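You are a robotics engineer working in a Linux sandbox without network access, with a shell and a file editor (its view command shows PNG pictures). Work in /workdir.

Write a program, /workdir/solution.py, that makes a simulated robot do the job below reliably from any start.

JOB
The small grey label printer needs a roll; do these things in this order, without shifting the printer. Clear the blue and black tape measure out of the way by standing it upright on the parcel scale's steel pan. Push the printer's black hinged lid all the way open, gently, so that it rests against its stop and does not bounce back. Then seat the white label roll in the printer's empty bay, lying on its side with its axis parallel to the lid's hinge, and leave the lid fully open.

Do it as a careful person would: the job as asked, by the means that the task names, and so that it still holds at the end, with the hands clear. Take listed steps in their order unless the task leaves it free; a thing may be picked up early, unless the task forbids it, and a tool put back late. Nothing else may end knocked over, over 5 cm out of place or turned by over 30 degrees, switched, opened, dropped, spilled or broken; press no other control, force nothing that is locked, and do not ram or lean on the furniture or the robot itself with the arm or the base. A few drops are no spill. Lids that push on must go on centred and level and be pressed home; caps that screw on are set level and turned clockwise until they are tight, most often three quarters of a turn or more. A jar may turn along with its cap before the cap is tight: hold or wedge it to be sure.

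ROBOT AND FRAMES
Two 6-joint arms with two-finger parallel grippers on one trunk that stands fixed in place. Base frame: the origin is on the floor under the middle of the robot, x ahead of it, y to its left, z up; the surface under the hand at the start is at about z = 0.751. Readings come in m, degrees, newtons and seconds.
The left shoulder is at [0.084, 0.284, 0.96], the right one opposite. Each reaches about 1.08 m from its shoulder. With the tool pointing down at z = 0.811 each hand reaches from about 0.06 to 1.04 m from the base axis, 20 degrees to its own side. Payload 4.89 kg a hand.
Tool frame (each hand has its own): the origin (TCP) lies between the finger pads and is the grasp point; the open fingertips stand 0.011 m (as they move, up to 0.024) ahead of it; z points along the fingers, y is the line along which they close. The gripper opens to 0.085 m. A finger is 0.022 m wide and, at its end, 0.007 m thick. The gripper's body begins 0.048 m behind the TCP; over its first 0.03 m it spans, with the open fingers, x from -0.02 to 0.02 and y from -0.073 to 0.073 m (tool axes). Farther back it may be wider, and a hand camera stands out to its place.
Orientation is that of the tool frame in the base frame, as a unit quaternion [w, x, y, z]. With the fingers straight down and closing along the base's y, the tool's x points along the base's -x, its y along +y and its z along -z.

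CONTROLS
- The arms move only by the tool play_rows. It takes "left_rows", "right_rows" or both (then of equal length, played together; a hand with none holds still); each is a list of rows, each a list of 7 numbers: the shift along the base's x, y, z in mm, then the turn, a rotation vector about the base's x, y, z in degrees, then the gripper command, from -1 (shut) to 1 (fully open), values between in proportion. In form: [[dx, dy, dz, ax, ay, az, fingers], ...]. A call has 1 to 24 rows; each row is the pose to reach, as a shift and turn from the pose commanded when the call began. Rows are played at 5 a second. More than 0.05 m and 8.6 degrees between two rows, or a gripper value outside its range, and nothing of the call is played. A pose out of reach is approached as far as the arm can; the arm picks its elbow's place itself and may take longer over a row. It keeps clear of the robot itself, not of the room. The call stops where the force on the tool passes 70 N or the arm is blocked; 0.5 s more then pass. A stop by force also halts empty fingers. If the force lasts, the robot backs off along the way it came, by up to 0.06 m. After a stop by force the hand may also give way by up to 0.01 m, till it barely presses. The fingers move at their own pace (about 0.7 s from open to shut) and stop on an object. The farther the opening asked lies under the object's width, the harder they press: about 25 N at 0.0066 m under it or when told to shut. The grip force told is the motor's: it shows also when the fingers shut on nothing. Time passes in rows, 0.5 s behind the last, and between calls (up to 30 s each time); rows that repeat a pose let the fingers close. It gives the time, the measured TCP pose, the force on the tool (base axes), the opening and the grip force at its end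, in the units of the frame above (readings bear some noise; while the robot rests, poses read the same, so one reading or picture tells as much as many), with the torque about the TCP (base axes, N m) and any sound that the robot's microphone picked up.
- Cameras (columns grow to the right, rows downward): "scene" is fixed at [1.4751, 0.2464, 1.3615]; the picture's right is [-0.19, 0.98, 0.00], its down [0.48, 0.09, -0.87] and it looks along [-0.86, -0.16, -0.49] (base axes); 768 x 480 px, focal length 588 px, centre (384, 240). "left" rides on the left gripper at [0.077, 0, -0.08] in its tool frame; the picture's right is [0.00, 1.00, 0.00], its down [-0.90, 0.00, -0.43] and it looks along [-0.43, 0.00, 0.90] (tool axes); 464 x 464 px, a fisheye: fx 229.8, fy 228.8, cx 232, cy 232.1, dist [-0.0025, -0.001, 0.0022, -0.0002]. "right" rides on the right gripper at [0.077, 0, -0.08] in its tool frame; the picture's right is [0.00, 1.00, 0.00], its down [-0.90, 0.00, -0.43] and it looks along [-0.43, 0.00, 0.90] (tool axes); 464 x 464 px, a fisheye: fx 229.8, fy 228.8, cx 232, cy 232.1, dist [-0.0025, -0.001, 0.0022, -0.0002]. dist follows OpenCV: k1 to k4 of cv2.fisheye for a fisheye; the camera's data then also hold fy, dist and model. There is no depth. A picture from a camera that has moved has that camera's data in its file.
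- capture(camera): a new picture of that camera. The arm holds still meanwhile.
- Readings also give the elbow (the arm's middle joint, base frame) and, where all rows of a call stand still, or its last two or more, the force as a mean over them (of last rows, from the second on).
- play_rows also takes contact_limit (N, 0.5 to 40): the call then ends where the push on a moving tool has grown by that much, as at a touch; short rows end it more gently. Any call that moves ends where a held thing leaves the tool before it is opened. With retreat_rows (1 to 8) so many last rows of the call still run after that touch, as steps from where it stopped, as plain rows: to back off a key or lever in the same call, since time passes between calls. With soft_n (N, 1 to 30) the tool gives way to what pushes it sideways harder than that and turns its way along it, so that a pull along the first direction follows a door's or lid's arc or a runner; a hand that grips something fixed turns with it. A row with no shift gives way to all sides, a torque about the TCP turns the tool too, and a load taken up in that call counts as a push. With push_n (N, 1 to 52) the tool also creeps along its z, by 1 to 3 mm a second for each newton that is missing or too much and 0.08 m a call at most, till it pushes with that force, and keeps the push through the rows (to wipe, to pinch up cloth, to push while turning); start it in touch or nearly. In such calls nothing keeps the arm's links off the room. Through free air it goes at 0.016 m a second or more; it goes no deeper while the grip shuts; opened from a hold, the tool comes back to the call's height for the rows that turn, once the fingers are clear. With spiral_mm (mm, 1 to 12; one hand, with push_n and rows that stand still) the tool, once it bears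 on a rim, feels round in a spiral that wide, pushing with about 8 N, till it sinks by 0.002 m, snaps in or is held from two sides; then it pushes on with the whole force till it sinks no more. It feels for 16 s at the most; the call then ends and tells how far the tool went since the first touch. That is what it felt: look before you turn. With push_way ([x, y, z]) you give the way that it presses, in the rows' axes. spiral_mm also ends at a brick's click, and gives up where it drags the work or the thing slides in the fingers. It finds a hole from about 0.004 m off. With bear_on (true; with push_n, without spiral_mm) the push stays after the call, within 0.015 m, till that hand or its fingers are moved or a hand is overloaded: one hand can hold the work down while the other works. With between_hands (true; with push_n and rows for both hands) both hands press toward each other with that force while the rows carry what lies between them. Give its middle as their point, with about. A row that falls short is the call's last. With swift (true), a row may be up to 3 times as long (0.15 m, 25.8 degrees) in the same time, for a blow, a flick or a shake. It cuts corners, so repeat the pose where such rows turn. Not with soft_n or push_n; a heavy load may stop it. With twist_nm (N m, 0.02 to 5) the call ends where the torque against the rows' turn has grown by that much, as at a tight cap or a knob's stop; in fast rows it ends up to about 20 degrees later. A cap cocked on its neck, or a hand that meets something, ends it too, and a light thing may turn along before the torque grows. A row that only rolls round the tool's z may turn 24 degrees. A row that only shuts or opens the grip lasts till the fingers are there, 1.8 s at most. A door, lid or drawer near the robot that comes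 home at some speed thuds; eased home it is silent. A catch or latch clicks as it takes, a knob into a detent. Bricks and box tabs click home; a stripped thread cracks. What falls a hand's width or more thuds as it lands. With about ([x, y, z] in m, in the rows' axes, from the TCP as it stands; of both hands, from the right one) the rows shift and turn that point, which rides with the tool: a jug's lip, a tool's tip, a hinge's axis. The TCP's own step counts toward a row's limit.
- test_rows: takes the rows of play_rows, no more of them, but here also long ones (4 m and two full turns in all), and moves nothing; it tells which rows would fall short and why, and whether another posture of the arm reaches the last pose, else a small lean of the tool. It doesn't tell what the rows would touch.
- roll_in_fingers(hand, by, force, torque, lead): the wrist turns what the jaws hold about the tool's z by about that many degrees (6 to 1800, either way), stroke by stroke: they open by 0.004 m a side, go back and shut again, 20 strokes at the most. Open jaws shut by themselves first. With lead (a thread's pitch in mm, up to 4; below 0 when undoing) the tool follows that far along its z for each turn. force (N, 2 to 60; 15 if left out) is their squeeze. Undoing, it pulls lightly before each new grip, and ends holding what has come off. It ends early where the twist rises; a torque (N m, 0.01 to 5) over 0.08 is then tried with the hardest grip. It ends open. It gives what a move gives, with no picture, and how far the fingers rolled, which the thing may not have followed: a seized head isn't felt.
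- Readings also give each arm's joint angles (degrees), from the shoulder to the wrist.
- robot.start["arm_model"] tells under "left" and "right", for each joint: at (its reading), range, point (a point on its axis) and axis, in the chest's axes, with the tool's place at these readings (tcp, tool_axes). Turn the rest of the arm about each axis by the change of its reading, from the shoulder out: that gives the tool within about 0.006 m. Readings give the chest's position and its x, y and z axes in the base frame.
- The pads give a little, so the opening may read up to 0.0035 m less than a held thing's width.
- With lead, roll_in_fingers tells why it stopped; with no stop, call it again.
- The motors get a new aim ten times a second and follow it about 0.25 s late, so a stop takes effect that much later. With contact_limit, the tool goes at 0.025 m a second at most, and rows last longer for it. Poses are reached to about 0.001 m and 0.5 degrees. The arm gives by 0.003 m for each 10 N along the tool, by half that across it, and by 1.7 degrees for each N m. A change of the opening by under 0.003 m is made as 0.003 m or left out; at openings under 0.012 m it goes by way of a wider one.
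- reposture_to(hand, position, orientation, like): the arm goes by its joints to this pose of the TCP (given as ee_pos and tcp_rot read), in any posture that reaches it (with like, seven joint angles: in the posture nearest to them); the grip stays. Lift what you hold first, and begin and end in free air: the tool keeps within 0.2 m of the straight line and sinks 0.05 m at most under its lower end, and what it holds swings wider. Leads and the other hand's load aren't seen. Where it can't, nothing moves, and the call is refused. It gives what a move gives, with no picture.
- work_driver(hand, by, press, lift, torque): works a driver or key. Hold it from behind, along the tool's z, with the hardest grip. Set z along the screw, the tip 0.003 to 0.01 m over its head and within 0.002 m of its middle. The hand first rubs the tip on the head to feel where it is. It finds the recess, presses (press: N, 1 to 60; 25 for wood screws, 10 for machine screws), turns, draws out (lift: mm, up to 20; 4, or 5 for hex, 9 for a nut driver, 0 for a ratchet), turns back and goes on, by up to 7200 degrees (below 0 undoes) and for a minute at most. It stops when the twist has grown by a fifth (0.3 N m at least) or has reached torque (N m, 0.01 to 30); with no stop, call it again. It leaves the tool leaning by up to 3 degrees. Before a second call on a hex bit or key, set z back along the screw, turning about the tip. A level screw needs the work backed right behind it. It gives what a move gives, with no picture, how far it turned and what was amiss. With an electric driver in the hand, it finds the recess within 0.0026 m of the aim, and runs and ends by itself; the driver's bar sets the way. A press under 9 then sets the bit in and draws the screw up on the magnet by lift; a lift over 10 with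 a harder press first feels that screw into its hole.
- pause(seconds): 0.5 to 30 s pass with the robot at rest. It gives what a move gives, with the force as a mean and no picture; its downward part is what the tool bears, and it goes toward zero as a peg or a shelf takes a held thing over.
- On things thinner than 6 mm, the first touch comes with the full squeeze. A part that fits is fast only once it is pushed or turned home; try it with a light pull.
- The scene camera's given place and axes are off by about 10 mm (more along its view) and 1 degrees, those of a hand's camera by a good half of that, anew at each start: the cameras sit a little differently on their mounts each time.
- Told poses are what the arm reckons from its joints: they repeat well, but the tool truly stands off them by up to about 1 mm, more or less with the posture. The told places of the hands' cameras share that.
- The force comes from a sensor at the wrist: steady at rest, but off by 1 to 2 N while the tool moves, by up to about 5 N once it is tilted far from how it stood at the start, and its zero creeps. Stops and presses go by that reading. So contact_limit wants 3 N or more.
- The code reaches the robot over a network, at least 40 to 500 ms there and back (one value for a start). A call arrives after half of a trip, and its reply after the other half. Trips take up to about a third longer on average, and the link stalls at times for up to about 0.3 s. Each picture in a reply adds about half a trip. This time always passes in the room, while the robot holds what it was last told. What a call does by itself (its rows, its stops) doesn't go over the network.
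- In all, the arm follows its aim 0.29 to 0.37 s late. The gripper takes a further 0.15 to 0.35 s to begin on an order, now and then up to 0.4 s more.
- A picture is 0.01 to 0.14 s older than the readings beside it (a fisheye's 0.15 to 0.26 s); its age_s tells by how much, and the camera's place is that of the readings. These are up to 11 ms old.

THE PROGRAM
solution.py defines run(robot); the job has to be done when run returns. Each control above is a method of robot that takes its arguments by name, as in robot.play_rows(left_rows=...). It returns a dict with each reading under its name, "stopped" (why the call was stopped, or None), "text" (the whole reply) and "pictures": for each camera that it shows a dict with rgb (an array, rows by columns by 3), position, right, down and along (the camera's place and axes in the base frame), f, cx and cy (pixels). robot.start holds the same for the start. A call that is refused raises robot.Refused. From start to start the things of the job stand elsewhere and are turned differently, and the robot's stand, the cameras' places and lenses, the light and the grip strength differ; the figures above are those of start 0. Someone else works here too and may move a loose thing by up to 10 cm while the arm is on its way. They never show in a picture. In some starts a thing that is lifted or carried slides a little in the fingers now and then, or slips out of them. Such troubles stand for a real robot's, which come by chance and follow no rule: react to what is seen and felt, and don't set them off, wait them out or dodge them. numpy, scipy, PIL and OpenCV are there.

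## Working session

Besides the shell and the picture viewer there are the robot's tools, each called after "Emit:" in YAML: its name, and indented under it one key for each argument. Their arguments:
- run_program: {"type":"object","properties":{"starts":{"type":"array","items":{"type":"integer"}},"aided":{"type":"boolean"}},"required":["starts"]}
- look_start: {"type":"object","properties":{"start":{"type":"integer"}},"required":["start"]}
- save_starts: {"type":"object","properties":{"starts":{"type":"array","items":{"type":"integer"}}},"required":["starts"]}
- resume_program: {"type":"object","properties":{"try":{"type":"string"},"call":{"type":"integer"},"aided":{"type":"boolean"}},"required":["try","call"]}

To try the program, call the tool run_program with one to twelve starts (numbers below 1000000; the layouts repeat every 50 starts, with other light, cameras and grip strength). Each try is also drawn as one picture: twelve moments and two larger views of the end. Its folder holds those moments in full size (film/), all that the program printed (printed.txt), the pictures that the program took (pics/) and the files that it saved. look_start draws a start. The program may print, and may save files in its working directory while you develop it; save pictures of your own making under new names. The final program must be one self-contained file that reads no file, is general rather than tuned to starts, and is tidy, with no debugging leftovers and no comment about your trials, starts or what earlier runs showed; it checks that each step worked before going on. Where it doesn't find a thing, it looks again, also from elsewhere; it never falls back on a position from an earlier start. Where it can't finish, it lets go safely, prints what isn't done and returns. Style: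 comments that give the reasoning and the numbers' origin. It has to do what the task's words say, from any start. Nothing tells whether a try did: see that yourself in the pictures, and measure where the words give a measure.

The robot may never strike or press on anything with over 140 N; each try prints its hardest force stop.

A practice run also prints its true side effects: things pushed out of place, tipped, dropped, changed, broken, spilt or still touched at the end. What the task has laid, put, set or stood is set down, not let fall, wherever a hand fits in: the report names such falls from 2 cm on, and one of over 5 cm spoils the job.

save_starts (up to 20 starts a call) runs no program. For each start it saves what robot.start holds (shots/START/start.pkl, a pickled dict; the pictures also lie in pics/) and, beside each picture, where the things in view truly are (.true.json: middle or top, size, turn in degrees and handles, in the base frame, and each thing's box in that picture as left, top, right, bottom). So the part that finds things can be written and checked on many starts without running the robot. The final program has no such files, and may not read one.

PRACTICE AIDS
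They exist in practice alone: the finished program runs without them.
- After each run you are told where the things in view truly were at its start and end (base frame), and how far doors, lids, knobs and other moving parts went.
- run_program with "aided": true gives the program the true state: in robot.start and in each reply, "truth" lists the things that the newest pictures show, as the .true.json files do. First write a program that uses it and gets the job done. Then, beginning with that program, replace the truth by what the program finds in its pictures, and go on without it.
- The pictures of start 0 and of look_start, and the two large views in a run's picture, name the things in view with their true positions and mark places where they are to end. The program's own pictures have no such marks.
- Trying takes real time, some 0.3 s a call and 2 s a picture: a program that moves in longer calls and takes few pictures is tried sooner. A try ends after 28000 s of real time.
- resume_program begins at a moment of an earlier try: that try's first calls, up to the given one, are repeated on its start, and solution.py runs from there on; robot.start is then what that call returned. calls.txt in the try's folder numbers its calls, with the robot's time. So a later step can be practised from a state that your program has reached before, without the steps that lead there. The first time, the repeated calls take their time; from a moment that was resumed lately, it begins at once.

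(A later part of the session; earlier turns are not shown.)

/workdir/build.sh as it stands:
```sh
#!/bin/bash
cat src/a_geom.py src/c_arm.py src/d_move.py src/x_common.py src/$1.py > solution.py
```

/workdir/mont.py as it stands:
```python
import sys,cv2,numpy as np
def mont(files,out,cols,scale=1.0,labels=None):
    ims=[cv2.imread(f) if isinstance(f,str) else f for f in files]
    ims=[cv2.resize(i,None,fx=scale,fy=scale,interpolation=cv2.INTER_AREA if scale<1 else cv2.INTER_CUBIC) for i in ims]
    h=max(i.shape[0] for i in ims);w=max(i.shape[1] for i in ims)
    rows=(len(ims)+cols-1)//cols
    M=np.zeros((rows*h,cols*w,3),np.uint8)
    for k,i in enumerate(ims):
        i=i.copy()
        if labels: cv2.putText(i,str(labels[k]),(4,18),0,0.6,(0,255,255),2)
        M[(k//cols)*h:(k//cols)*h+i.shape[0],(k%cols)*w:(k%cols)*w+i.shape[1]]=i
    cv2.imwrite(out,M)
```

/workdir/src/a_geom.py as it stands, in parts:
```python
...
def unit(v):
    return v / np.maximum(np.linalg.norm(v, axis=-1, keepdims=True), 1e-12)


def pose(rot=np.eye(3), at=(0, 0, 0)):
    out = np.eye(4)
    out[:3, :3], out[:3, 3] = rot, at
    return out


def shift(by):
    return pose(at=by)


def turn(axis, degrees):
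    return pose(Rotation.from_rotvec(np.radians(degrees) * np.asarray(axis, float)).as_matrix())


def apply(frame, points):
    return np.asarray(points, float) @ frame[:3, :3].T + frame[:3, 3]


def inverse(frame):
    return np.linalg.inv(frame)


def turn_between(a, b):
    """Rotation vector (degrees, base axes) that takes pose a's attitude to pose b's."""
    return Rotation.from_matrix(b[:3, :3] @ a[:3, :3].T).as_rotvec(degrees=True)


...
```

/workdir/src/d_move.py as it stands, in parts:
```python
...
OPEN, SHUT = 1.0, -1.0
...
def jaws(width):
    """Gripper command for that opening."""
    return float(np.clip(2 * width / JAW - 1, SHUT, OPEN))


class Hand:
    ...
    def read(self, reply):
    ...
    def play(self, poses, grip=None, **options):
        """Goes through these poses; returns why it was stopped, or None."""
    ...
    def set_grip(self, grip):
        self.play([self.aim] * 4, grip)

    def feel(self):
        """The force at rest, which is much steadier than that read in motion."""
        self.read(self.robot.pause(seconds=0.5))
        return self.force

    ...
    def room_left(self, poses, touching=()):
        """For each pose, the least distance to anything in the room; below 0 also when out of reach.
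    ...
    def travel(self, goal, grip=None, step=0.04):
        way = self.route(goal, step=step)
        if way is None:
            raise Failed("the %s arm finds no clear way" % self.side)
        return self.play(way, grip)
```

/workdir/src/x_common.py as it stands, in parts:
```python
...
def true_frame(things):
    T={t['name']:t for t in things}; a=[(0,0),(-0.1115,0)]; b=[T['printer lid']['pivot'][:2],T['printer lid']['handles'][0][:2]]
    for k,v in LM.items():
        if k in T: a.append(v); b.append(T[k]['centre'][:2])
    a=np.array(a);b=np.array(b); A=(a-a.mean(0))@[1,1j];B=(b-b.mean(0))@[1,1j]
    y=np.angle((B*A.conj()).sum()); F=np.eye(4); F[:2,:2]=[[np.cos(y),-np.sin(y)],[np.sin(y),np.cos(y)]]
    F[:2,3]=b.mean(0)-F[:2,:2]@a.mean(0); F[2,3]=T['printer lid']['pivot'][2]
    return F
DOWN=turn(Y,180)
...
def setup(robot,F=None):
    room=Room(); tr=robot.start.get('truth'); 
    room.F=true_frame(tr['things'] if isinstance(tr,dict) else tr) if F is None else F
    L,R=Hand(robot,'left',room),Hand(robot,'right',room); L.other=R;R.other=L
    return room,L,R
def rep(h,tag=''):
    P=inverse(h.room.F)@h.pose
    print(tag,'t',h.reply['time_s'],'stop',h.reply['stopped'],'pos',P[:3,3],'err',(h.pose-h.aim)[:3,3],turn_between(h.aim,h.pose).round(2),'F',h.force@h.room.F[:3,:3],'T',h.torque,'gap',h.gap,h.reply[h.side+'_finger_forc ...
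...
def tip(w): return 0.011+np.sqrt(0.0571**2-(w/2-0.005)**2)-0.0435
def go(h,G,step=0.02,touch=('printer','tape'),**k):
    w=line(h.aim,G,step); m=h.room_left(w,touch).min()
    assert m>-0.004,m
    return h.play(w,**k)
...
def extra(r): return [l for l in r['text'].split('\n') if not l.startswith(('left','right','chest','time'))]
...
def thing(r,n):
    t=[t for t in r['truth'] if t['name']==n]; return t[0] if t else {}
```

Emit:
resume_program:
  try: "007_start39"
  call: 86
  aided: true

```text
start 39: the program ran to its end; ended at 193 s after 25 calls; force stops 0; side effects: none; picture: runs/010_start39/film.png
truly, at the start (base frame, m): tape measure middle [0.889, 0.243, 0.901], turned -91.0 degrees; scale platter top [0.844, -0.112, 0.805], turned -90.0 degrees; printer lid middle [0.887, 0.243, 0.862], turned to -0.0 degrees (shut 0.0, open 100.0); label roll middle [0.486, -0.029, 0.784], turned -2.0 degrees; bench lamp switch middle [0.519, 0.488, 1.137], turned to 8.0 degrees (shut -8.0, open 8.0); cleaning rag middle [0.392, 0.374, 0.745], its own corners [[0.253, 0.423, 0.745], [0.255, 0.42, 0.746], [0.512, 0.45, 0.746], [0.513, 0.452, 0.745]], 52% lying open; daylight lamp box middle [0.532, -0.29, 0.857], turned -91.0 degrees; print button middle [0.775, 0.29, 0.871], slid to -0.0 (shut 0.0, open 0.003); short carton flap middle [0.782, -0.351, 1.041], turned to 120.0 degrees (shut 0.0, open 120.0)
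truly, at the end (base frame, m): tape measure middle [0.824, -0.036, 0.838], turned 159.0 degrees; printer lid middle [0.964, 0.241, 0.923], turned to 100.0 degrees (shut 0.0, open 100.0); label roll middle [0.887, 0.247, 0.803], turned 89.0 degrees; printer switch middle [0.777, 0.2, 0.871], turned to -8.0 degrees (shut -8.0, open 8.0); print button middle [0.778, 0.29, 0.871], slid to -0.0 (shut 0.0, open 0.003); label printer middle [0.809, 0.244, 0.807], turned -91.0 degrees; label printer cord middle [0.851, 0.392, 0.755]; label printer plug middle [0.834, 0.481, 0.817], turned -1.0 degrees; long carton flap middle [0.628, -0.612, 1.046], turned to 120.0 degrees (shut 0.0, open 120.0); daylight lamp box middle [0.527, -0.425, 0.857], turned -86.0 degrees; daylight lamp box middle [0.527, -0.56, 0.857], turned -95.0 degrees; parcel scale middle [0.814, -0.112, 0.776], turned -90.0 degrees; daylight lamp box middle [0.532, -0.29, 0.857], turned -91.0 degrees; short carton flap middle [0.782, -0.351, 1.041], turned to 120.0 degrees (shut 0.0, open 120.0); long carton flap middle [1.061, -0.161, 0.992], turned to -0.2 degrees (shut 0.0, open 120.0); daylight lamp box middle [0.523, -0.69, 0.857], turned -88.0 degrees
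truly, parts that move: printer lid turns from 0 (shut) to 100 (open) degrees: -0 at the start, -0 to 100 on the way, 100 at the end; bench lamp switch turns from -8 (shut) to 8 (open) degrees: 8 at the start, 8 to 8 on the way, 8 at the end; print button slides from 0 (shut) to 3 (open) mm: -0 at the start, -0 to -0 on the way, -0 at the end; short carton flap turns from 0 (shut) to 120 (open) degrees: 120 at the start, 120 to 120 on the way, 120 at the end; long carton flap turns from 0 (shut) to 120 (open) degrees: 120 at the start, 120 to 120 on the way, 120 at the end; printer switch turns from -8 (shut) to 8 (open) degrees: -8 at the start, -8 to -8 on the way, -8 at the end; long carton flap turns from 0 (shut) to 120 (open) degrees: 120 at the start, 120 to 120 on the way, 120 at the end; long carton flap turns from 0 (shut) to 120 (open) degrees: -0.2 at the start, -0.2 to -0.2 on the way, -0.2 at the end
 t 158.6 stop None pos [-0.4613 -0.2803 -0.0703] err [ 0.0007 -0.0004  0.0003] [0.09 0.29 0.05] F [ 0.3246 -1.1936  0.8   ] T [0.14 0.   0.06] gap 0.0799 23.9
 t 161.8 stop None pos [-0.4615 -0.2803 -0.0208] err [ 0.0005 -0.0004 -0.0002] [0.09 0.29 0.05] F [ 0.3225 -1.0936 -4.8   ] T [0.17 0.   0.03] gap 0.0799 23.8
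     [('tape measure', None, [0.824, -0.036, 0.838], 159.0), ('printer lid', 100.0, [0.952, 0.241, 0.862], None), ('label roll', None, [0.486, -0.029, 0.833], -2.0)]
     [('tape measure', None, [0.824, -0.036, 0.838], 159.0), ('printer lid', 100.0, [0.952, 0.241, 0.862], None), ('label roll', None, [0.879, 0.243, 0.961], 90.0)]
0.0 [ 0.8957  0.2184 -0.6   ] 0.0799
-0.002 [ 0.6999  0.0144 -0.1   ] 0.0799
-0.004 [-0.0041  0.2    -0.7   ] 0.0799
-0.006 [ 0.4937  0.3102 -0.8   ] 0.0799
-0.008 [ 0.3856  0.7081 -0.4   ] 0.0799
-0.01 [ 0.0021 -0.1     0.    ] 0.0799
-0.012 [-0.0041  0.2    -0.1   ] 0.0799
-0.014 [-4.1971 -0.1862  4.8   ] 0.0799
     [('tape measure', None, [0.824, -0.036, 0.838], 159.0), ('printer lid', 100.0, [0.952, 0.241, 0.862], None), ('label roll', None, [0.894, 0.242, 0.849], 90.0)]
 t 186.7 stop None pos [-0.0599 -0.0022 -0.0042] err [ 0.0003 -0.0006  0.0005] [-0.18 -0.19  0.01] F [-0.9895 -0.5204  0.6   ] T [ 0.09 -0.11 -0.02] gap 0.0828 0.0
[]
     [('tape measure', None, [0.824, -0.036, 0.838], 159.0), ('printer lid', 100.0, [0.953, 0.241, 0.862], None), ('label roll', None, [0.887, 0.247, 0.803], 89.0)]
 t 192.5 stop None pos [-0.0601 -0.0017  0.1075] err [ 0.0001 -0.0001  0.0002] [-0.2   0.13  0.12] F [-0.0979 -0.102  -0.9   ] T [ 0.06 -0.04 -0.01] gap 0.0828 0.1
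     [('tape measure', None, [0.824, -0.036, 0.838], 159.0), ('printer lid', 100.0, [0.953, 0.241, 0.862], None), ('label roll', None, [0.887, 0.247, 0.803], 89.0)]
```

```bash
cd /workdir && cat > src/x6.py <<'EOF'
def run(robot):
    room,L,R=setup(robot); F=room.F; h=L
    R.travel(pose(DOWN[:3,:3],(0.42,-0.45,1.22)))
    room.extra=[('tape',(-0.08,-0.04,-0.04,0.04,0,0.075))]
    G=F@shift((-0.06,0,0.052))@turn(X,20)@turn(Z,90)@DOWN
    h.travel(G@shift((0,0,-0.06))); go(h,G,0.01); h.set_grip(SHUT); go(h,shift((0,0,0.04))@G); room.extra=[]
    pan=thing(robot.start,'scale platter')['top']
    P=shift(np.array(pan)+(-0.03,0.04,0.034))@turn(Z,-110)@turn(X,20)@turn(Z,90)@DOWN; P=shift((0,0,0.012))@P
    h.travel(shift((0,0,0.12))@P); go(h,shift((0,0,0.008))@P); go(h,shift((0,0,-0.005))@P,0.001,contact_limit=3); h.set_grip(OPEN); go(h,shift((0,0,0.12))@P)
    def st(tag):
        t=thing(robot.capture(camera='left'),'printer lid'); d=(np.array(t.get('pivot',(0,0,0)))-F[:3,3])*1000
        print(tag,t.get('now'),((h.force-f0)@F[:3,:3]).round(1),d.round(0),h.gap,''.join(extra(h.reply))[:40])
    phi=22; sw=14; sc=3
    Rr=turn(Z,-phi)@turn(X,sw)@turn(Y,-sc)@turn(Z,90)@DOWN
    T=tip(0.01); w=0.0095
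    K=np.array([0.011,w/2+0.004,T]); E=np.array([-0.011,w/2,T-0.005])
    G=shift((-0.1145,-0.020,0))@Rr@shift(-E); G=F@shift((0,0,0.0055-apply(G,K)[2]))@G
    print('K',apply(inverse(F)@G,K))
    h.travel(shift((0,0,0.04))@G,grip=jaws(0.022)); go(h,shift((0,0,0.002))@G,0.01); f0=h.feel()
    go(h,shift((0,0,-0.003))@G,0.0005,contact_limit=3); h.feel(); st('touch')
    h.set_grip(SHUT); h.feel(); st('shut')
    k=apply(h.pose,K); A=shift((0,0,-0.0015))@h.aim
    axis=F[:3,:3]@unit(np.array([0.6,-1,0]))
    for a in range(0,13,1):
        h.play([shift(k)@turn(axis,a)@shift(-k)@A]*3); st('pry %d'%a)
    A=h.aim
    for z in range(1,8,1):
        h.play([shift((0,0,z/1000))@A]*3); st('lift %d'%z)
        if (h.force-f0)[2]<-7: break
    h.set_grip(jaws(0.022)); st('open'); go(h,shift((0,0,0.04))@h.aim); st('away')
    T=tip(0.0); c=np.array([-0.011,-0.004,T])
    def S(a,v,n=-0.0028): return F@shift(apply(turn(Y,a),(-0.108,v,n)))@turn(Z,-30)@turn(X,45)@turn(Z,90)@DOWN@shift(-c)
    h.travel(shift((0,0,0.04))@S(0,-0.095),grip=SHUT); go(h,S(0,-0.09)); f0=h.feel()
    go(h,S(0,-0.078),0.0005,contact_limit=3); h.feel(); print(apply(inverse(F)@h.pose,c)); st('in')
    v=apply(inverse(F)@h.pose,c)[1]
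    for a,dv in ((3,0),(6,0.001),(10,0.003),(20,0.006),(40,0.009),(60,0.012),(80,0.016),(92,0.02)):
        a0=locals().get('al',0); v0=locals().get('vl',0)
        w=[S(x,v+y) for x,y in np.linspace((a0,v0),(a,dv),int((a-a0)/2)+3)[1:]]; al,vl=a,dv
        m=h.room_left(w,('printer',)).min()
        if m<0: print('room',m); break
        h.play(w+w[-1:]*2); st('arc %d'%a)
EOF
./build.sh x6
```

```text
(no output)
```

Emit:
run_program:
  starts: [22]
  aided: true

```text
start 22: the program ran to its end; ended at 117 s after 81 calls; force stops 0; side effects: printer lid was not taken as far as it goes; picture: runs/011_start22/film.png
truly, at the start (base frame, m): tape measure middle [0.876, 0.316, 0.909], turned -85.0 degrees; scale platter top [0.851, -0.018, 0.812], turned -85.0 degrees; printer lid middle [0.874, 0.316, 0.87], turned to -0.0 degrees (shut 0.0, open 100.0); label roll middle [0.516, 0.035, 0.791], turned -142.0 degrees; bench lamp switch middle [0.481, 0.518, 1.145], turned to 8.0 degrees (shut -8.0, open 8.0); daylight lamp box middle [0.581, -0.253, 0.864], turned -85.0 degrees; print button middle [0.758, 0.35, 0.879], slid to -0.0 (shut 0.0, open 0.003); printer switch middle [0.766, 0.261, 0.879], turned to -8.0 degrees (shut -8.0, open 8.0); short carton flap middle [0.836, -0.286, 1.049], turned to 120.0 degrees (shut 0.0, open 120.0); cleaning rag middle [0.367, 0.391, 0.753], its own corners [[0.224, 0.425, 0.752], [0.226, 0.422, 0.754], [0.479, 0.48, 0.754], [0.479, 0.482, 0.752]], 52% lying open; tare button middle [0.694, -0.094, 0.8], slid to -0.0 (shut 0.0, open 0.003); daylight lamp box middle [0.591, -0.388, 0.864], turned -80.0 degrees
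truly, at the end (base frame, m): tape measure middle [0.823, 0.022, 0.846], turned 161.0 degrees; scale platter top [0.851, -0.018, 0.812], turned -85.0 degrees; printer lid middle [0.874, 0.316, 0.87], turned to -0.0 degrees (shut 0.0, open 100.0); label roll middle [0.516, 0.035, 0.791], turned -142.0 degrees; printer switch middle [0.766, 0.261, 0.879], turned to -8.0 degrees (shut -8.0, open 8.0); label printer middle [0.793, 0.308, 0.815], turned -85.0 degrees; print button middle [0.758, 0.35, 0.879], slid to -0.0 (shut 0.0, open 0.003); parcel scale middle [0.821, -0.02, 0.783], turned -85.0 degrees; label printer cord middle [0.82, 0.46, 0.762]; long carton flap middle [1.092, -0.066, 0.999], turned to -0.2 degrees (shut 0.0, open 120.0); long carton flap middle [0.712, -0.563, 1.054], turned to 120.0 degrees (shut 0.0, open 120.0); label printer plug middle [0.795, 0.547, 0.824], turned 5.0 degrees; daylight lamp box middle [0.591, -0.388, 0.864], turned -80.0 degrees; packed carton middle [1.151, -0.061, 0.875], turned -85.0 degrees; long carton flap middle [1.211, -0.055, 0.999], turned to -0.2 degrees (shut 0.0, open 120.0); daylight lamp box middle [0.606, -0.522, 0.864], turned -89.0 degrees
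truly, parts that move: printer lid turns from 0 (shut) to 100 (open) degrees: -0 at the start, -0 to 0.2 on the way, -0 at the end; bench lamp switch turns from -8 (shut) to 8 (open) degrees: 8 at the start, 8 to 8 on the way, 8 at the end; print button slides from 0 (shut) to 3 (open) mm: -0 at the start, -0 to -0 on the way, -0 at the end; printer switch turns from -8 (shut) to 8 (open) degrees: -8 at the start, -8 to -8 on the way, -8 at the end; short carton flap turns from 0 (shut) to 120 (open) degrees: 120 at the start, 120 to 120 on the way, 120 at the end; tare button slides from 0 (shut) to 3 (open) mm: -0 at the start, -0 to -0 on the way, -0 at the end; long carton flap turns from 0 (shut) to 120 (open) degrees: 120 at the start, 120 to 120 on the way, 120 at the end; long carton flap turns from 0 (shut) to 120 (open) degrees: 120 at the start, 120 to 120 on the way, 120 at the end
K [-0.1255 -0.0372  0.0055]
touch -0.0 [-0.1 -0.3  0. ] [ 0. -0.  0.] 0.0221 
shut -0.0 [-4.1 -0.7  0.6] [ 0. -0.  0.] 0.0115 
pry 0 -0.0 [-5.5 -0.4  4.3] [ 0. -0.  0.] 0.0115 
pry 1 0.0 [-2.8  1.6  2.1] [ 0. -0.  0.] 0.0115 
pry 2 0.1 [-1.7  2.6  2.5] [ 0. -0.  0.] 0.0115 
pry 3 0.1 [-1.   2.4  2.5] [ 0. -0.  0.] 0.0115 
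pry 4 0.2 [-1.2  2.1  3.4] [ 0. -0.  0.] 0.0115 
pry 5 0.2 [-1.2  2.7  3.4] [ 0. -0.  0.] 0.0115 
pry 6 0.1 [1.3 0.6 2.8] [ 0. -0.  0.] 0.0115 
pry 7 0.1 [0.1 0.5 2.3] [ 0. -0.  0.] 0.0115 
pry 8 0.1 [1.1 0.6 2.4] [ 0. -0.  0.] 0.0115 
pry 9 0.1 [3.3 1.5 2.1] [ 0. -0.  0.] 0.0115 
pry 10 0.1 [2.6 1.8 2.1] [ 0. -0.  0.] 0.0115 
pry 11 0.1 [3.4 1.8 2.6] [ 0. -0.  0.] 0.0115 
pry 12 0.1 [3.2 3.  2.3] [ 0. -0.  0.] 0.0112 
lift 1 0.1 [1.9 0.9 0.6] [ 0. -0.  0.] 0.0112 
lift 2 0.1 [ 1.1  0.2 -2.2] [ 0. -0.  0.] 0.0112 
lift 3 0.1 [ 0.7 -0.3 -2.8] [ 0. -0.  0.] 0.0112 
lift 4 0.1 [ 0.  -0.7 -6. ] [ 0. -0.  0.] 0.0112 
lift 5 0.1 [-1.  -0.5 -9. ] [0. 1. 1.] 0.0112 
open -0.0 [0.4 0.7 2.2] [ 0. -0.  0.] 0.0224 
away -0.0 [ 0.4  1.1 -0.6] [ 0. -0.  0.] 0.0224 
[-0.1086 -0.0885 -0.0029]
in -0.0 [ 0.6 -2.1 -0.1] [ 0. -0.  0.] 0.0 
arc 3 0.0 [ 0.2 -1.8 -1.2] [ 0. -0.  0.] 0.0 
arc 6 -0.0 [ 0.7 -0.8 -0.4] [ 0. -0.  0.] 0.0 
arc 10 -0.0 [ 0.3 -0.7 -0.6] [ 0. -0.  0.] 0.0 
arc 20 -0.0 [ 0.8 -0.3  0. ] [ 0. -0.  0.] 0.0 
arc 40 -0.0 [ 0.2 -0.7  0.5] [ 0. -0.  0.] 0.0 
arc 60 -0.0 [ 0.7 -0.1 -0.6] [ 0. -0.  0.] 0.0 
arc 80 -0.0 [-0.2 -0.7 -0.1] [ 0. -0.  0.] 0.0 
arc 92 -0.0 [ 0.2 -0.3  0.3] [ 0. -0.  0.] 0.0
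```

```bash
cd /workdir && for d in runs/006*; do echo $d; cat $d/printed.txt; done; head -8 runs/005_start39/printed.txt | cut -c1-250
```

```text
runs/006_start1
25.7 0.5:-0.0(-0,0.5|0,0) 1.0:0.0(-2,-1.0|0,0) 1.5:0.0(-3,-3.1|0,0) 2.0:0.0(-3,-4.8|0,0) 2.5:0.1(-3,-6.6|0,0) 3.0:0.1(-1,-7.9|0,0) 3.5:0.1(-2,-10.4|0,0) 4.0:4.5(1,-2.3|0,0)
runs/006_start139
32.1 0.5:0.0(-0,-3.0|0,0) 1.0:0.0(-0,-5.0|0,0) 1.5:0.0(0,-6.9|0,0) 2.0:0.1(2,-9.1|1,0) 2.5:0.1(-2,-12.2|1,0) 3.0:3.7(2,-1.6|2,0) 3.5:3.2(5,-3.7|2,0) 4.0:3.2(5,-3.8|2,0) 4.5:3.6(2,-3.0|1,0) 5.0:4.1(5,-3.4|1,0)
runs/006_start21
33.6 0.5:0.0(-0,-2.9|-0,0) 1.0:0.0(-1,-5.9|-0,0) 1.5:0.1(-2,-6.4|-0,0) 2.0:0.1(-3,-8.4|-0,0) 2.5:0.1(-4,-10.1|-0,0) 3.0:3.0(1,-1.0|1,0) 3.5:2.8(0,-2.8|1,0) 4.0:3.2(-1,-3.2|1,0) 4.5:3.5(-0,-3.2|1,0) 5.0:4.3(1,-3.8|1,0)
runs/006_start22
26.1 0.5:0.0(-0,-2.9|0,0) 1.0:0.0(-0,-6.3|0,0) 1.5:0.0(-2,-5.1|0,0) 2.0:0.1(-4,-7.9|0,0) 2.5:0.1(-3,-9.8|0,0) 3.0:0.1(-3,-11.6|0,1) 3.5:0.1(-3,-11.4|0,1) 4.0:0.2(-1,-16.6|2,2) 4.5:0.1(0,-15.4|3,5) 5.0:0.2(0,-16.2|3,7) 5.5:0.2(-0,-16.5|3,7) 6.0:0.2(-0,-16.8|3,9) 6.5:0.2(-0,-17.2|3,11) 7.0:0.2(0,-16.7|3,11) 7.5:0.2(-0,-16.4|4,11) 8.0:0.2(0,-16.8|4,13) 8.5:0.2(0,-16.9|4,13)
runs/006_start39
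22.7 0.5:0.0(0,-2.8|-0,0) 1.0:0.1(-1,-6.2|-0,0) 1.5:0.1(-2,-9.2|-0,0) 2.0:0.1(-3,-9.9|-0,0) 2.5:0.2(-1,-13.2|-0,0) 3.0:3.1(1,-0.9|-0,0) 3.5:3.1(0,-2.4|-0,0) 4.0:3.4(-1,-2.6|-0,0) 4.5:4.0(1,-3.1|-0,0) 5.0:4.2(-0,-3.5|-0,0)
runs/006_start89
39.4 0.5:0.0(0,-2.9|0,1) 1.0:0.0(1,-5.0|0,1) 1.5:0.1(-3,-6.6|1,1) 2.0:0.1(-1,-11.6|1,1) 2.5:2.7(1,-3.0|2,1) 3.0:2.5(3,-1.4|2,1) 3.5:2.6(5,-3.1|2,1) 4.0:2.7(3,-1.9|2,1) 4.5:3.2(5,-4.0|2,1) 5.0:3.9(6,-4.0|2,1) 5.5:4.0(5,-4.4|1,1) 6.0:4.5(1,-2.4|1,1)
shut t 60.2 stop None pos [-0.1117 -0.0002  0.0289] err [ 0.0003 -0.0002  0.0002] [0.03 0.18 0.01] F [-0.2164  0.7957  1.2   ] T [-0.05  0.1   0.27] gap 0.0599 21.9
0.5 t 61.6 stop None pos [-0.1116 -0.0002  0.029 ] err [-0.0009 -0.0002 -0.0007] [ 0.13 -0.1   0.03] F [-2.4543 -2.2508 -0.2   ] T [0.44 0.06 0.06] gap 0.0599 22.3
[0.0] []
1 t 63.1 stop None pos [-0.1114 -0.0002  0.0291] err [-0.001  -0.0002 -0.0016] [ 0.15  0.1  -0.08] F [-3.0809 -0.9634 -2.    ] T [-0.04  0.08  0.13] gap 0.0599 22.1
[0.0] []
1.5 t 64.5 stop None pos [-0.1111 -0.0002  0.0294] err [-0.0009 -0.0002 -0.0022] [ 0.15  0.43 -0.08] F [-3.6746 -1.2757 -3.7   ] T [-0.07  0.06  0.07] gap 0.0599 22.1
[0.1] []
2 t 66.2 stop None pos [-0.111  -0.0002  0.0296] err [-0.0011 -0.0002 -0.003 ] [ 0.14  0.04 -0.08] F [-3.448  -2.5713 -4.3   ] T [0.32 0.07 0.01] gap 0.0599 21.8
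```

```bash
cd /workdir && head -16 runs/011_start22/calls.txt; python3 -c "
import dev
print('F22=np.array(%r)'%dev.true_frame(22).round(6).tolist())" >> src/x_common.py; cat > src/x7.py <<'EOF'
def run(robot):
    room,L,R=setup(robot,F22); F=room.F; h=L
    for name,Rr,w,op in (('end',DOWN,0.06,0.075),('across',turn(Z,90)@DOWN,0.006,0.022),('endyaw',turn(Z,15)@DOWN,0.06,0.075)):
        G=F@shift((-0.1115,0,0.0135))@Rr@shift((0,0,-tip(w)))
        h.travel(shift((0,0,0.04))@G,grip=jaws(op)); go(h,G,0.01); f0=h.feel(); h.set_grip(SHUT); h.feel(); rep(h,name)
        z0=h.pose[2,3]
        for z in range(2,24,2):
            h.play([shift((0,0,-z/1000))@G]*4); d=1000*(h.pose[2,3]-z0)
            print(z,round(d,1),((h.force-f0)@F[:3,:3]).round(1),h.gap,h.reply['left_finger_force'])
            if d<-5: break
        h.play([h.pose]*3); h.set_grip(jaws(op)); go(h,shift((0,0,0.04))@G)
EOF
./build.sh x7
```

```text
1 3.0 s play_rows
2 8.3 s play_rows
3 10.6 s play_rows
4 13.0 s play_rows
5 14.5 s play_rows
6 19.6 s play_rows
7 21.7 s play_rows
8 23.2 s play_rows
9 25.8 s play_rows
10 27.9 s play_rows
11 32.0 s play_rows
12 33.7 s play_rows
13 34.9 s pause
14 37.3 s play_rows
15 38.6 s pause
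16 38.8 s capture
```

Emit:
resume_program:
  try: "011_start22"
  call: 10
  aided: true

```text
start 22: the program ran to its end; ended at 119 s after 51 calls; force stops 1, the hardest at 70 N; side effects: printer lid was not taken as far as it goes; picture: runs/012_start22/film.png
truly, at the start (base frame, m): tape measure middle [0.876, 0.316, 0.909], turned -85.0 degrees; scale platter top [0.851, -0.018, 0.812], turned -85.0 degrees; printer lid middle [0.874, 0.316, 0.87], turned to -0.0 degrees (shut 0.0, open 100.0); label roll middle [0.516, 0.035, 0.791], turned -142.0 degrees; bench lamp switch middle [0.481, 0.518, 1.145], turned to 8.0 degrees (shut -8.0, open 8.0); daylight lamp box middle [0.581, -0.253, 0.864], turned -85.0 degrees; print button middle [0.758, 0.35, 0.879], slid to -0.0 (shut 0.0, open 0.003); printer switch middle [0.766, 0.261, 0.879], turned to -8.0 degrees (shut -8.0, open 8.0); short carton flap middle [0.836, -0.286, 1.049], turned to 120.0 degrees (shut 0.0, open 120.0); cleaning rag middle [0.367, 0.391, 0.753], its own corners [[0.224, 0.425, 0.752], [0.226, 0.422, 0.754], [0.479, 0.48, 0.754], [0.479, 0.482, 0.752]], 52% lying open; tare button middle [0.694, -0.094, 0.8], slid to -0.0 (shut 0.0, open 0.003); daylight lamp box middle [0.591, -0.388, 0.864], turned -80.0 degrees
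truly, at the end (base frame, m): tape measure middle [0.823, 0.022, 0.846], turned 161.0 degrees; scale platter top [0.851, -0.018, 0.812], turned -85.0 degrees; printer lid middle [0.875, 0.316, 0.87], turned to -0.0 degrees (shut 0.0, open 100.0); label roll middle [0.516, 0.035, 0.791], turned -142.0 degrees; printer switch middle [0.766, 0.261, 0.879], turned to -8.0 degrees (shut -8.0, open 8.0); print button middle [0.758, 0.35, 0.879], slid to -0.0 (shut 0.0, open 0.003); label printer middle [0.793, 0.308, 0.815], turned -85.0 degrees; label printer cord middle [0.82, 0.46, 0.762]; label printer plug middle [0.795, 0.547, 0.824], turned 5.0 degrees; long carton flap middle [0.712, -0.563, 1.054], turned to 120.0 degrees (shut 0.0, open 120.0); parcel scale middle [0.821, -0.02, 0.783], turned -85.0 degrees; daylight lamp box middle [0.591, -0.388, 0.864], turned -80.0 degrees; daylight lamp box middle [0.606, -0.522, 0.864], turned -89.0 degrees; daylight lamp box middle [0.581, -0.253, 0.864], turned -85.0 degrees; tare button middle [0.694, -0.094, 0.8], slid to -0.0 (shut 0.0, open 0.003)
truly, parts that move: printer lid turns from 0 (shut) to 100 (open) degrees: -0 at the start, -0 to -0 on the way, -0 at the end; bench lamp switch turns from -8 (shut) to 8 (open) degrees: 8 at the start, 8 to 8 on the way, 8 at the end; print button slides from 0 (shut) to 3 (open) mm: -0 at the start, -0 to -0 on the way, -0 at the end; printer switch turns from -8 (shut) to 8 (open) degrees: -8 at the start, -8 to -8 on the way, -8 at the end; short carton flap turns from 0 (shut) to 120 (open) degrees: 120 at the start, 120 to 120 on the way, 120 at the end; tare button slides from 0 (shut) to 3 (open) mm: -0 at the start, -0 to -0 on the way, -0 at the end; long carton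 flap turns from 0 (shut) to 120 (open) degrees: 120 at the start, 120 to 120 on the way, 120 at the end; long carton flap turns from 0 (shut) to 120 (open) degrees: 120 at the start, 120 to 120 on the way, 120 at the end
end t 37.1 stop None pos [-0.1107  0.0004  0.0327] err [0.0008 0.0005 0.0004] [ 0.12 -0.22  0.26] F [2.5378 3.5833 0.7   ] T [-0.51  0.05  0.22] gap 0.06 28.8
2 -0.1 [2.1 2.9 2.4] 0.06 28.5
4 -0.2 [1.9 1.7 6.3] 0.06 28.6
6 -0.3 [-0.9  0.9  8.2] 0.06 29.1
8 -0.4 [ 0.7  2.8 11.8] 0.06 28.7
10 -0.5 [-2.6  1.3 16.5] 0.06 28.6
12 -0.6 [-1.1  3.2 19.7] 0.06 28.9
14 -2.8 [-2.4  2.2 20.1] 0.06 29.0
16 -4.8 [-1.1  2.8 20.6] 0.06 28.9
18 -6.9 [-0.4  2.6 19.7] 0.06 28.7
across t 68.2 stop None pos [-0.1116  0.      0.0383] err [-0.0001  0.      0.0002] [0.15 0.33 0.03] F [-1.005  -0.0083  0.4   ] T [-0.04  0.26 -0.03] gap 0.008 29.2
2 0.0 [-1.4  0.2  3. ] 0.008 29.0
4 0.0 [-1.4  0.4  6.7] 0.008 28.8
6 0.0 [-2.3  0.6 10.2] 0.008 28.6
8 0.0 [-3.9  0.7 15.4] 0.008 29.0
10 0.0 [-4.8  1.  18.9] 0.008 28.8
12 0.0 [-4.8  0.8 22.2] 0.008 28.7
14 -3.3 [-6.8  0.4  3.3] 0.008 28.2
16 -3.3 [-10.9   1.5  26.5] 0.008 29.5
18 -7.6 [-14.1   1.7  46.5] 0.008 29.2
endyaw t 99.3 stop None pos [-0.1112  0.0005  0.0323] err [ 0.0003  0.0005 -0.    ] [ 0.04 -0.23  0.16] F [ 2.6091  2.1709 -0.4   ] T [-0.54 -0.14  0.22] gap 0.06 28.2
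2 -0.1 [-0.3  0.7  2.5] 0.06 28.0
4 -0.2 [-1.7  0.6  7.8] 0.06 28.9
6 -0.3 [-2.3  0.7 11.9] 0.06 29.0
8 -0.4 [-2.5  0.5 14.4] 0.06 28.3
10 -0.5 [-3.7  0.6 18.9] 0.06 28.3
12 -0.7 [-3.6  0.8 20.3] 0.06 28.4
14 -3.0 [-2.3  1.4 20.8] 0.06 28.7
16 -4.8 [-1.1  2.1 20.6] 0.06 29.1
18 -6.6 [-1.5  2.2 20.7] 0.06 28.9
```

```bash
cd /workdir && cat > src/x8.py <<'EOF'
def run(robot):
    room,L,R=setup(robot,F22); F=room.F; h=L
    K=np.array([0.011,0,tip(0.06)])
    def P(b,dz=0): return F@shift((-0.130,0.0004,0.0055+dz))@turn(Y,b)@DOWN@shift(-K)
    h.travel(P(-8,0.04),grip=jaws(0.075)); go(h,P(-8,0.001),0.01); h.set_grip(jaws(0.066)); f0=h.feel(); t0=h.torque
    go(h,P(-8,-0.002),0.001); h.set_grip(SHUT)
    def st(tag):
        h.feel(); f=h.force-f0; tq=h.torque-t0+np.cross(h.pose[:3,3]-apply(h.pose,K),f)
        t=thing(robot.capture(camera='left'),'printer lid'); d=(np.array(t.get('pivot',(0,0,0)))-F[:3,3])*1000
        print(tag,t.get('now'),(f@F[:3,:3]).round(1),(tq@F[:3,:3]).round(2),d.round(0),(apply(inverse(F)@h.pose,K)*1000).round(1),turn_between(h.aim,h.pose).round(1),h.gap,''.join(extra(h.reply))[:40])
    for b in range(8,27):
        h.play([P(-b,-0.004)]*2); st(b)
EOF
./build.sh x8
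```

```text
(no output)
```

Emit:
resume_program:
  try: "011_start22"
  call: 10
  aided: true

```text
start 22: the program ran to its end; ended at 97 s after 63 calls; force stops 0; side effects: printer is still touched; printer lid is still touched; printer lid was not taken as far as it goes; picture: runs/013_start22/film.png
truly, at the start (base frame, m): tape measure middle [0.876, 0.316, 0.909], turned -85.0 degrees; scale platter top [0.851, -0.018, 0.812], turned -85.0 degrees; printer lid middle [0.874, 0.316, 0.87], turned to -0.0 degrees (shut 0.0, open 100.0); label roll middle [0.516, 0.035, 0.791], turned -142.0 degrees; bench lamp switch middle [0.481, 0.518, 1.145], turned to 8.0 degrees (shut -8.0, open 8.0); daylight lamp box middle [0.581, -0.253, 0.864], turned -85.0 degrees; print button middle [0.758, 0.35, 0.879], slid to -0.0 (shut 0.0, open 0.003); printer switch middle [0.766, 0.261, 0.879], turned to -8.0 degrees (shut -8.0, open 8.0); short carton flap middle [0.836, -0.286, 1.049], turned to 120.0 degrees (shut 0.0, open 120.0); cleaning rag middle [0.367, 0.391, 0.753], its own corners [[0.224, 0.425, 0.752], [0.226, 0.422, 0.754], [0.479, 0.48, 0.754], [0.479, 0.482, 0.752]], 52% lying open; tare button middle [0.694, -0.094, 0.8], slid to -0.0 (shut 0.0, open 0.003); daylight lamp box middle [0.591, -0.388, 0.864], turned -80.0 degrees
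truly, at the end (base frame, m): tape measure middle [0.823, 0.022, 0.846], turned 161.0 degrees; scale platter top [0.851, -0.018, 0.812], turned -85.0 degrees; printer lid middle [0.875, 0.317, 0.87], turned to 0.0 degrees (shut 0.0, open 100.0); label roll middle [0.516, 0.035, 0.791], turned -142.0 degrees; printer switch middle [0.767, 0.261, 0.879], turned to -8.0 degrees (shut -8.0, open 8.0); print button middle [0.758, 0.35, 0.879], slid to -0.0 (shut 0.0, open 0.003); label printer middle [0.793, 0.309, 0.815], turned -84.0 degrees; label printer cord middle [0.82, 0.46, 0.762]; label printer plug middle [0.795, 0.547, 0.824], turned 5.0 degrees; parcel scale middle [0.821, -0.02, 0.783], turned -85.0 degrees; long carton flap middle [0.712, -0.563, 1.054], turned to 120.0 degrees (shut 0.0, open 120.0); daylight lamp box middle [0.591, -0.388, 0.864], turned -80.0 degrees; daylight lamp box middle [0.606, -0.522, 0.864], turned -89.0 degrees; daylight lamp box middle [0.581, -0.253, 0.864], turned -85.0 degrees
truly, parts that move: printer lid turns from 0 (shut) to 100 (open) degrees: -0 at the start, -0 to 0.2 on the way, 0 at the end; bench lamp switch turns from -8 (shut) to 8 (open) degrees: 8 at the start, 8 to 8 on the way, 8 at the end; print button slides from 0 (shut) to 3 (open) mm: -0 at the start, -0 to -0 on the way, -0 at the end; printer switch turns from -8 (shut) to 8 (open) degrees: -8 at the start, -8 to -8 on the way, -8 at the end; short carton flap turns from 0 (shut) to 120 (open) degrees: 120 at the start, 120 to 120 on the way, 120 at the end; tare button slides from 0 (shut) to 3 (open) mm: -0 at the start, -0 to -0 on the way, -0 at the end; scale switch turns from -8 (shut) to 8 (open) degrees: 8 at the start, 8 to 8 on the way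, 8 at the end; long carton flap turns from 0 (shut) to 120 (open) degrees: -0.2 at the start, -0.2 to -0.2 on the way, -0.2 at the end
8 0.0 [-0.8  0.6  8.9] [0.38 0.08 0.35] [ 0. -0.  0.] [-129.8    0.5    6.6] [-0.   0.1 -0.2] 0.06 
9 0.1 [-0.   0.8  9.3] [-0.11  0.34  0.31] [ 0. -0.  0.] [-129.6    0.3    6.6] [ 0.1  0.2 -0.2] 0.06 
10 0.1 [0.3 1.4 9.6] [-0.29  0.24  0.  ] [ 0. -0.  0.] [-129.5    0.3    6.6] [ 0.1  0.4 -0.2] 0.06 
11 0.1 [-0.5  3.4  8.5] [-1.25  0.12 -0.42] [ 0. -0.  0.] [-129.4    0.2    6.6] [ 0.1  0.2 -0.2] 0.06 
12 0.1 [ 2.3 -1.1  9.5] [0.32 0.29 0.39] [ 0. -0.  0.] [-129.1    0.2    6.4] [ 0.2  0.1 -0.2] 0.06 
13 0.1 [2.7 2.  8.5] [-1.07  0.18 -0.28] [1. 1. 0.] [-129.     0.4    6.4] [-0.1  0.2  0.2] 0.06 
14 0.1 [ 4.1 -0.7  9.9] [0.65 0.38 0.72] [0. 1. 0.] [-129.3    0.6    6.5] [0.1 0.2 0.3] 0.06 
15 0.1 [ 3.5  0.9 10.1] [-0.04  0.28  0.31] [0. 1. 0.] [-129.4    0.6    6.5] [-0.   0.2  0.3] 0.06 
16 0.1 [ 2.2 -1.5  9.9] [0.81 0.24 0.77] [0. 2. 0.] [-129.2    0.8    6.8] [0.  0.1 0.4] 0.06 
17 0.0 [ 3.   2.1 11.7] [-1.27  0.17 -0.64] [1. 2. 0.] [-129.     0.8    6.7] [ 0.  -0.2  0.2] 0.06 
18 0.0 [ 2.9 -0.9 10.2] [0.95 0.01 0.55] [1. 2. 0.] [-129.2    1.     6.6] [ 0.1 -0.2  0.2] 0.06 
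19 0.0 [ 3.3  0.5 11.1] [0.6  0.12 0.5 ] [1. 2. 0.] [-129.2    1.     6.5] [ 0.  -0.1  0.3] 0.06 
20 0.0 [2.9 1.7 9.7] [-0.19  0.15  0.4 ] [1. 2. 0.] [-129.1    0.7    6.4] [-0.  -0.1  0.2] 0.06 
21 0.0 [3.7 2.6 7.5] [-0.79  0.13 -0.66] [0. 2. 0.] [-129.4    0.8    6.5] [0.  0.1 0.2] 0.06 
22 0.0 [4.1 2.9 8.2] [-0.88  0.22 -0.55] [1. 2. 0.] [-129.2    0.6    6.4] [ 0.  -0.2  0.1] 0.06 
23 0.0 [ 5.5 -1.4  5.5] [ 0.31  0.01 -0.35] [0. 1. 0.] [-129.4    0.8    6.6] [0.1 0.  0.2] 0.06 
24 0.0 [ 6.1 -1.5  5.5] [-0.22  0.12 -0.48] [1. 2. 0.] [-129.2    0.7    6.3] [ 0.  -0.1  0.3] 0.06 
25 0.0 [ 3.9 -0.3  8.3] [0.93 0.16 0.42] [0. 2. 0.] [-129.4    0.6    6.4] [-0.  -0.1  0.3] 0.06 
26 0.0 [ 0.4 -1.  10.1] [0.77 0.02 0.79] [0. 2. 0.] [-129.3    0.7    6.8] [ 0.  -0.2  0.3] 0.06
```

```bash
cd /workdir && python3 - <<'EOF'
s=open('src/x6.py').read()
a=s.index("    phi=22"); b=s.index("    T=tip(0.0); c=")
new='''    G=F@shift((-0.1115,-0.003,0.0075))@turn(X,10)@turn(Z,90)@DOWN@shift((-0.011,0,-tip(0.008)))
    h.travel(shift((0,0,0.04))@G,grip=jaws(0.022)); go(h,G,0.01); f0=h.feel(); h.set_grip(SHUT); out=[]
    for z in range(2,14):
        h.play([shift((0,0,z/1000))@G]*3); t=thing(h.reply,'printer lid'); d=(np.array(t['pivot'])-F[:3,3])*1000
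        out.append('%.1f(%.1f|%.0f)'%(t['now'],(h.force-f0)[2],d[2]))
        if t['now']>2.5: break
    print(h.reply['left_finger_force'],*out)
    if t['now']<1: go(h,G,0.002)
    h.set_grip(jaws(0.022)); go(h,shift((0,0,0.04))@h.aim); st('away')
    if t['now']<1: return
'''
s=s[:a]+new+s[b:]
s=s.replace("((3,0),(6,0.001),(10,0.003),(20,0.006),(40,0.009),(60,0.012),(80,0.016),(92,0.02))","((4,0),(10,0.003),(40,0.009),(80,0.016))")
s=s.replace("pan=thing(robot.start,'scale platter')['top']","pan=thing(robot.start,'scale platter').get('top',apply(F,(-0.15,-0.33,-0.057)))")
open('src/x9.py','w').write(s)
EOF
./build.sh x9
```

```text
(no output)
```

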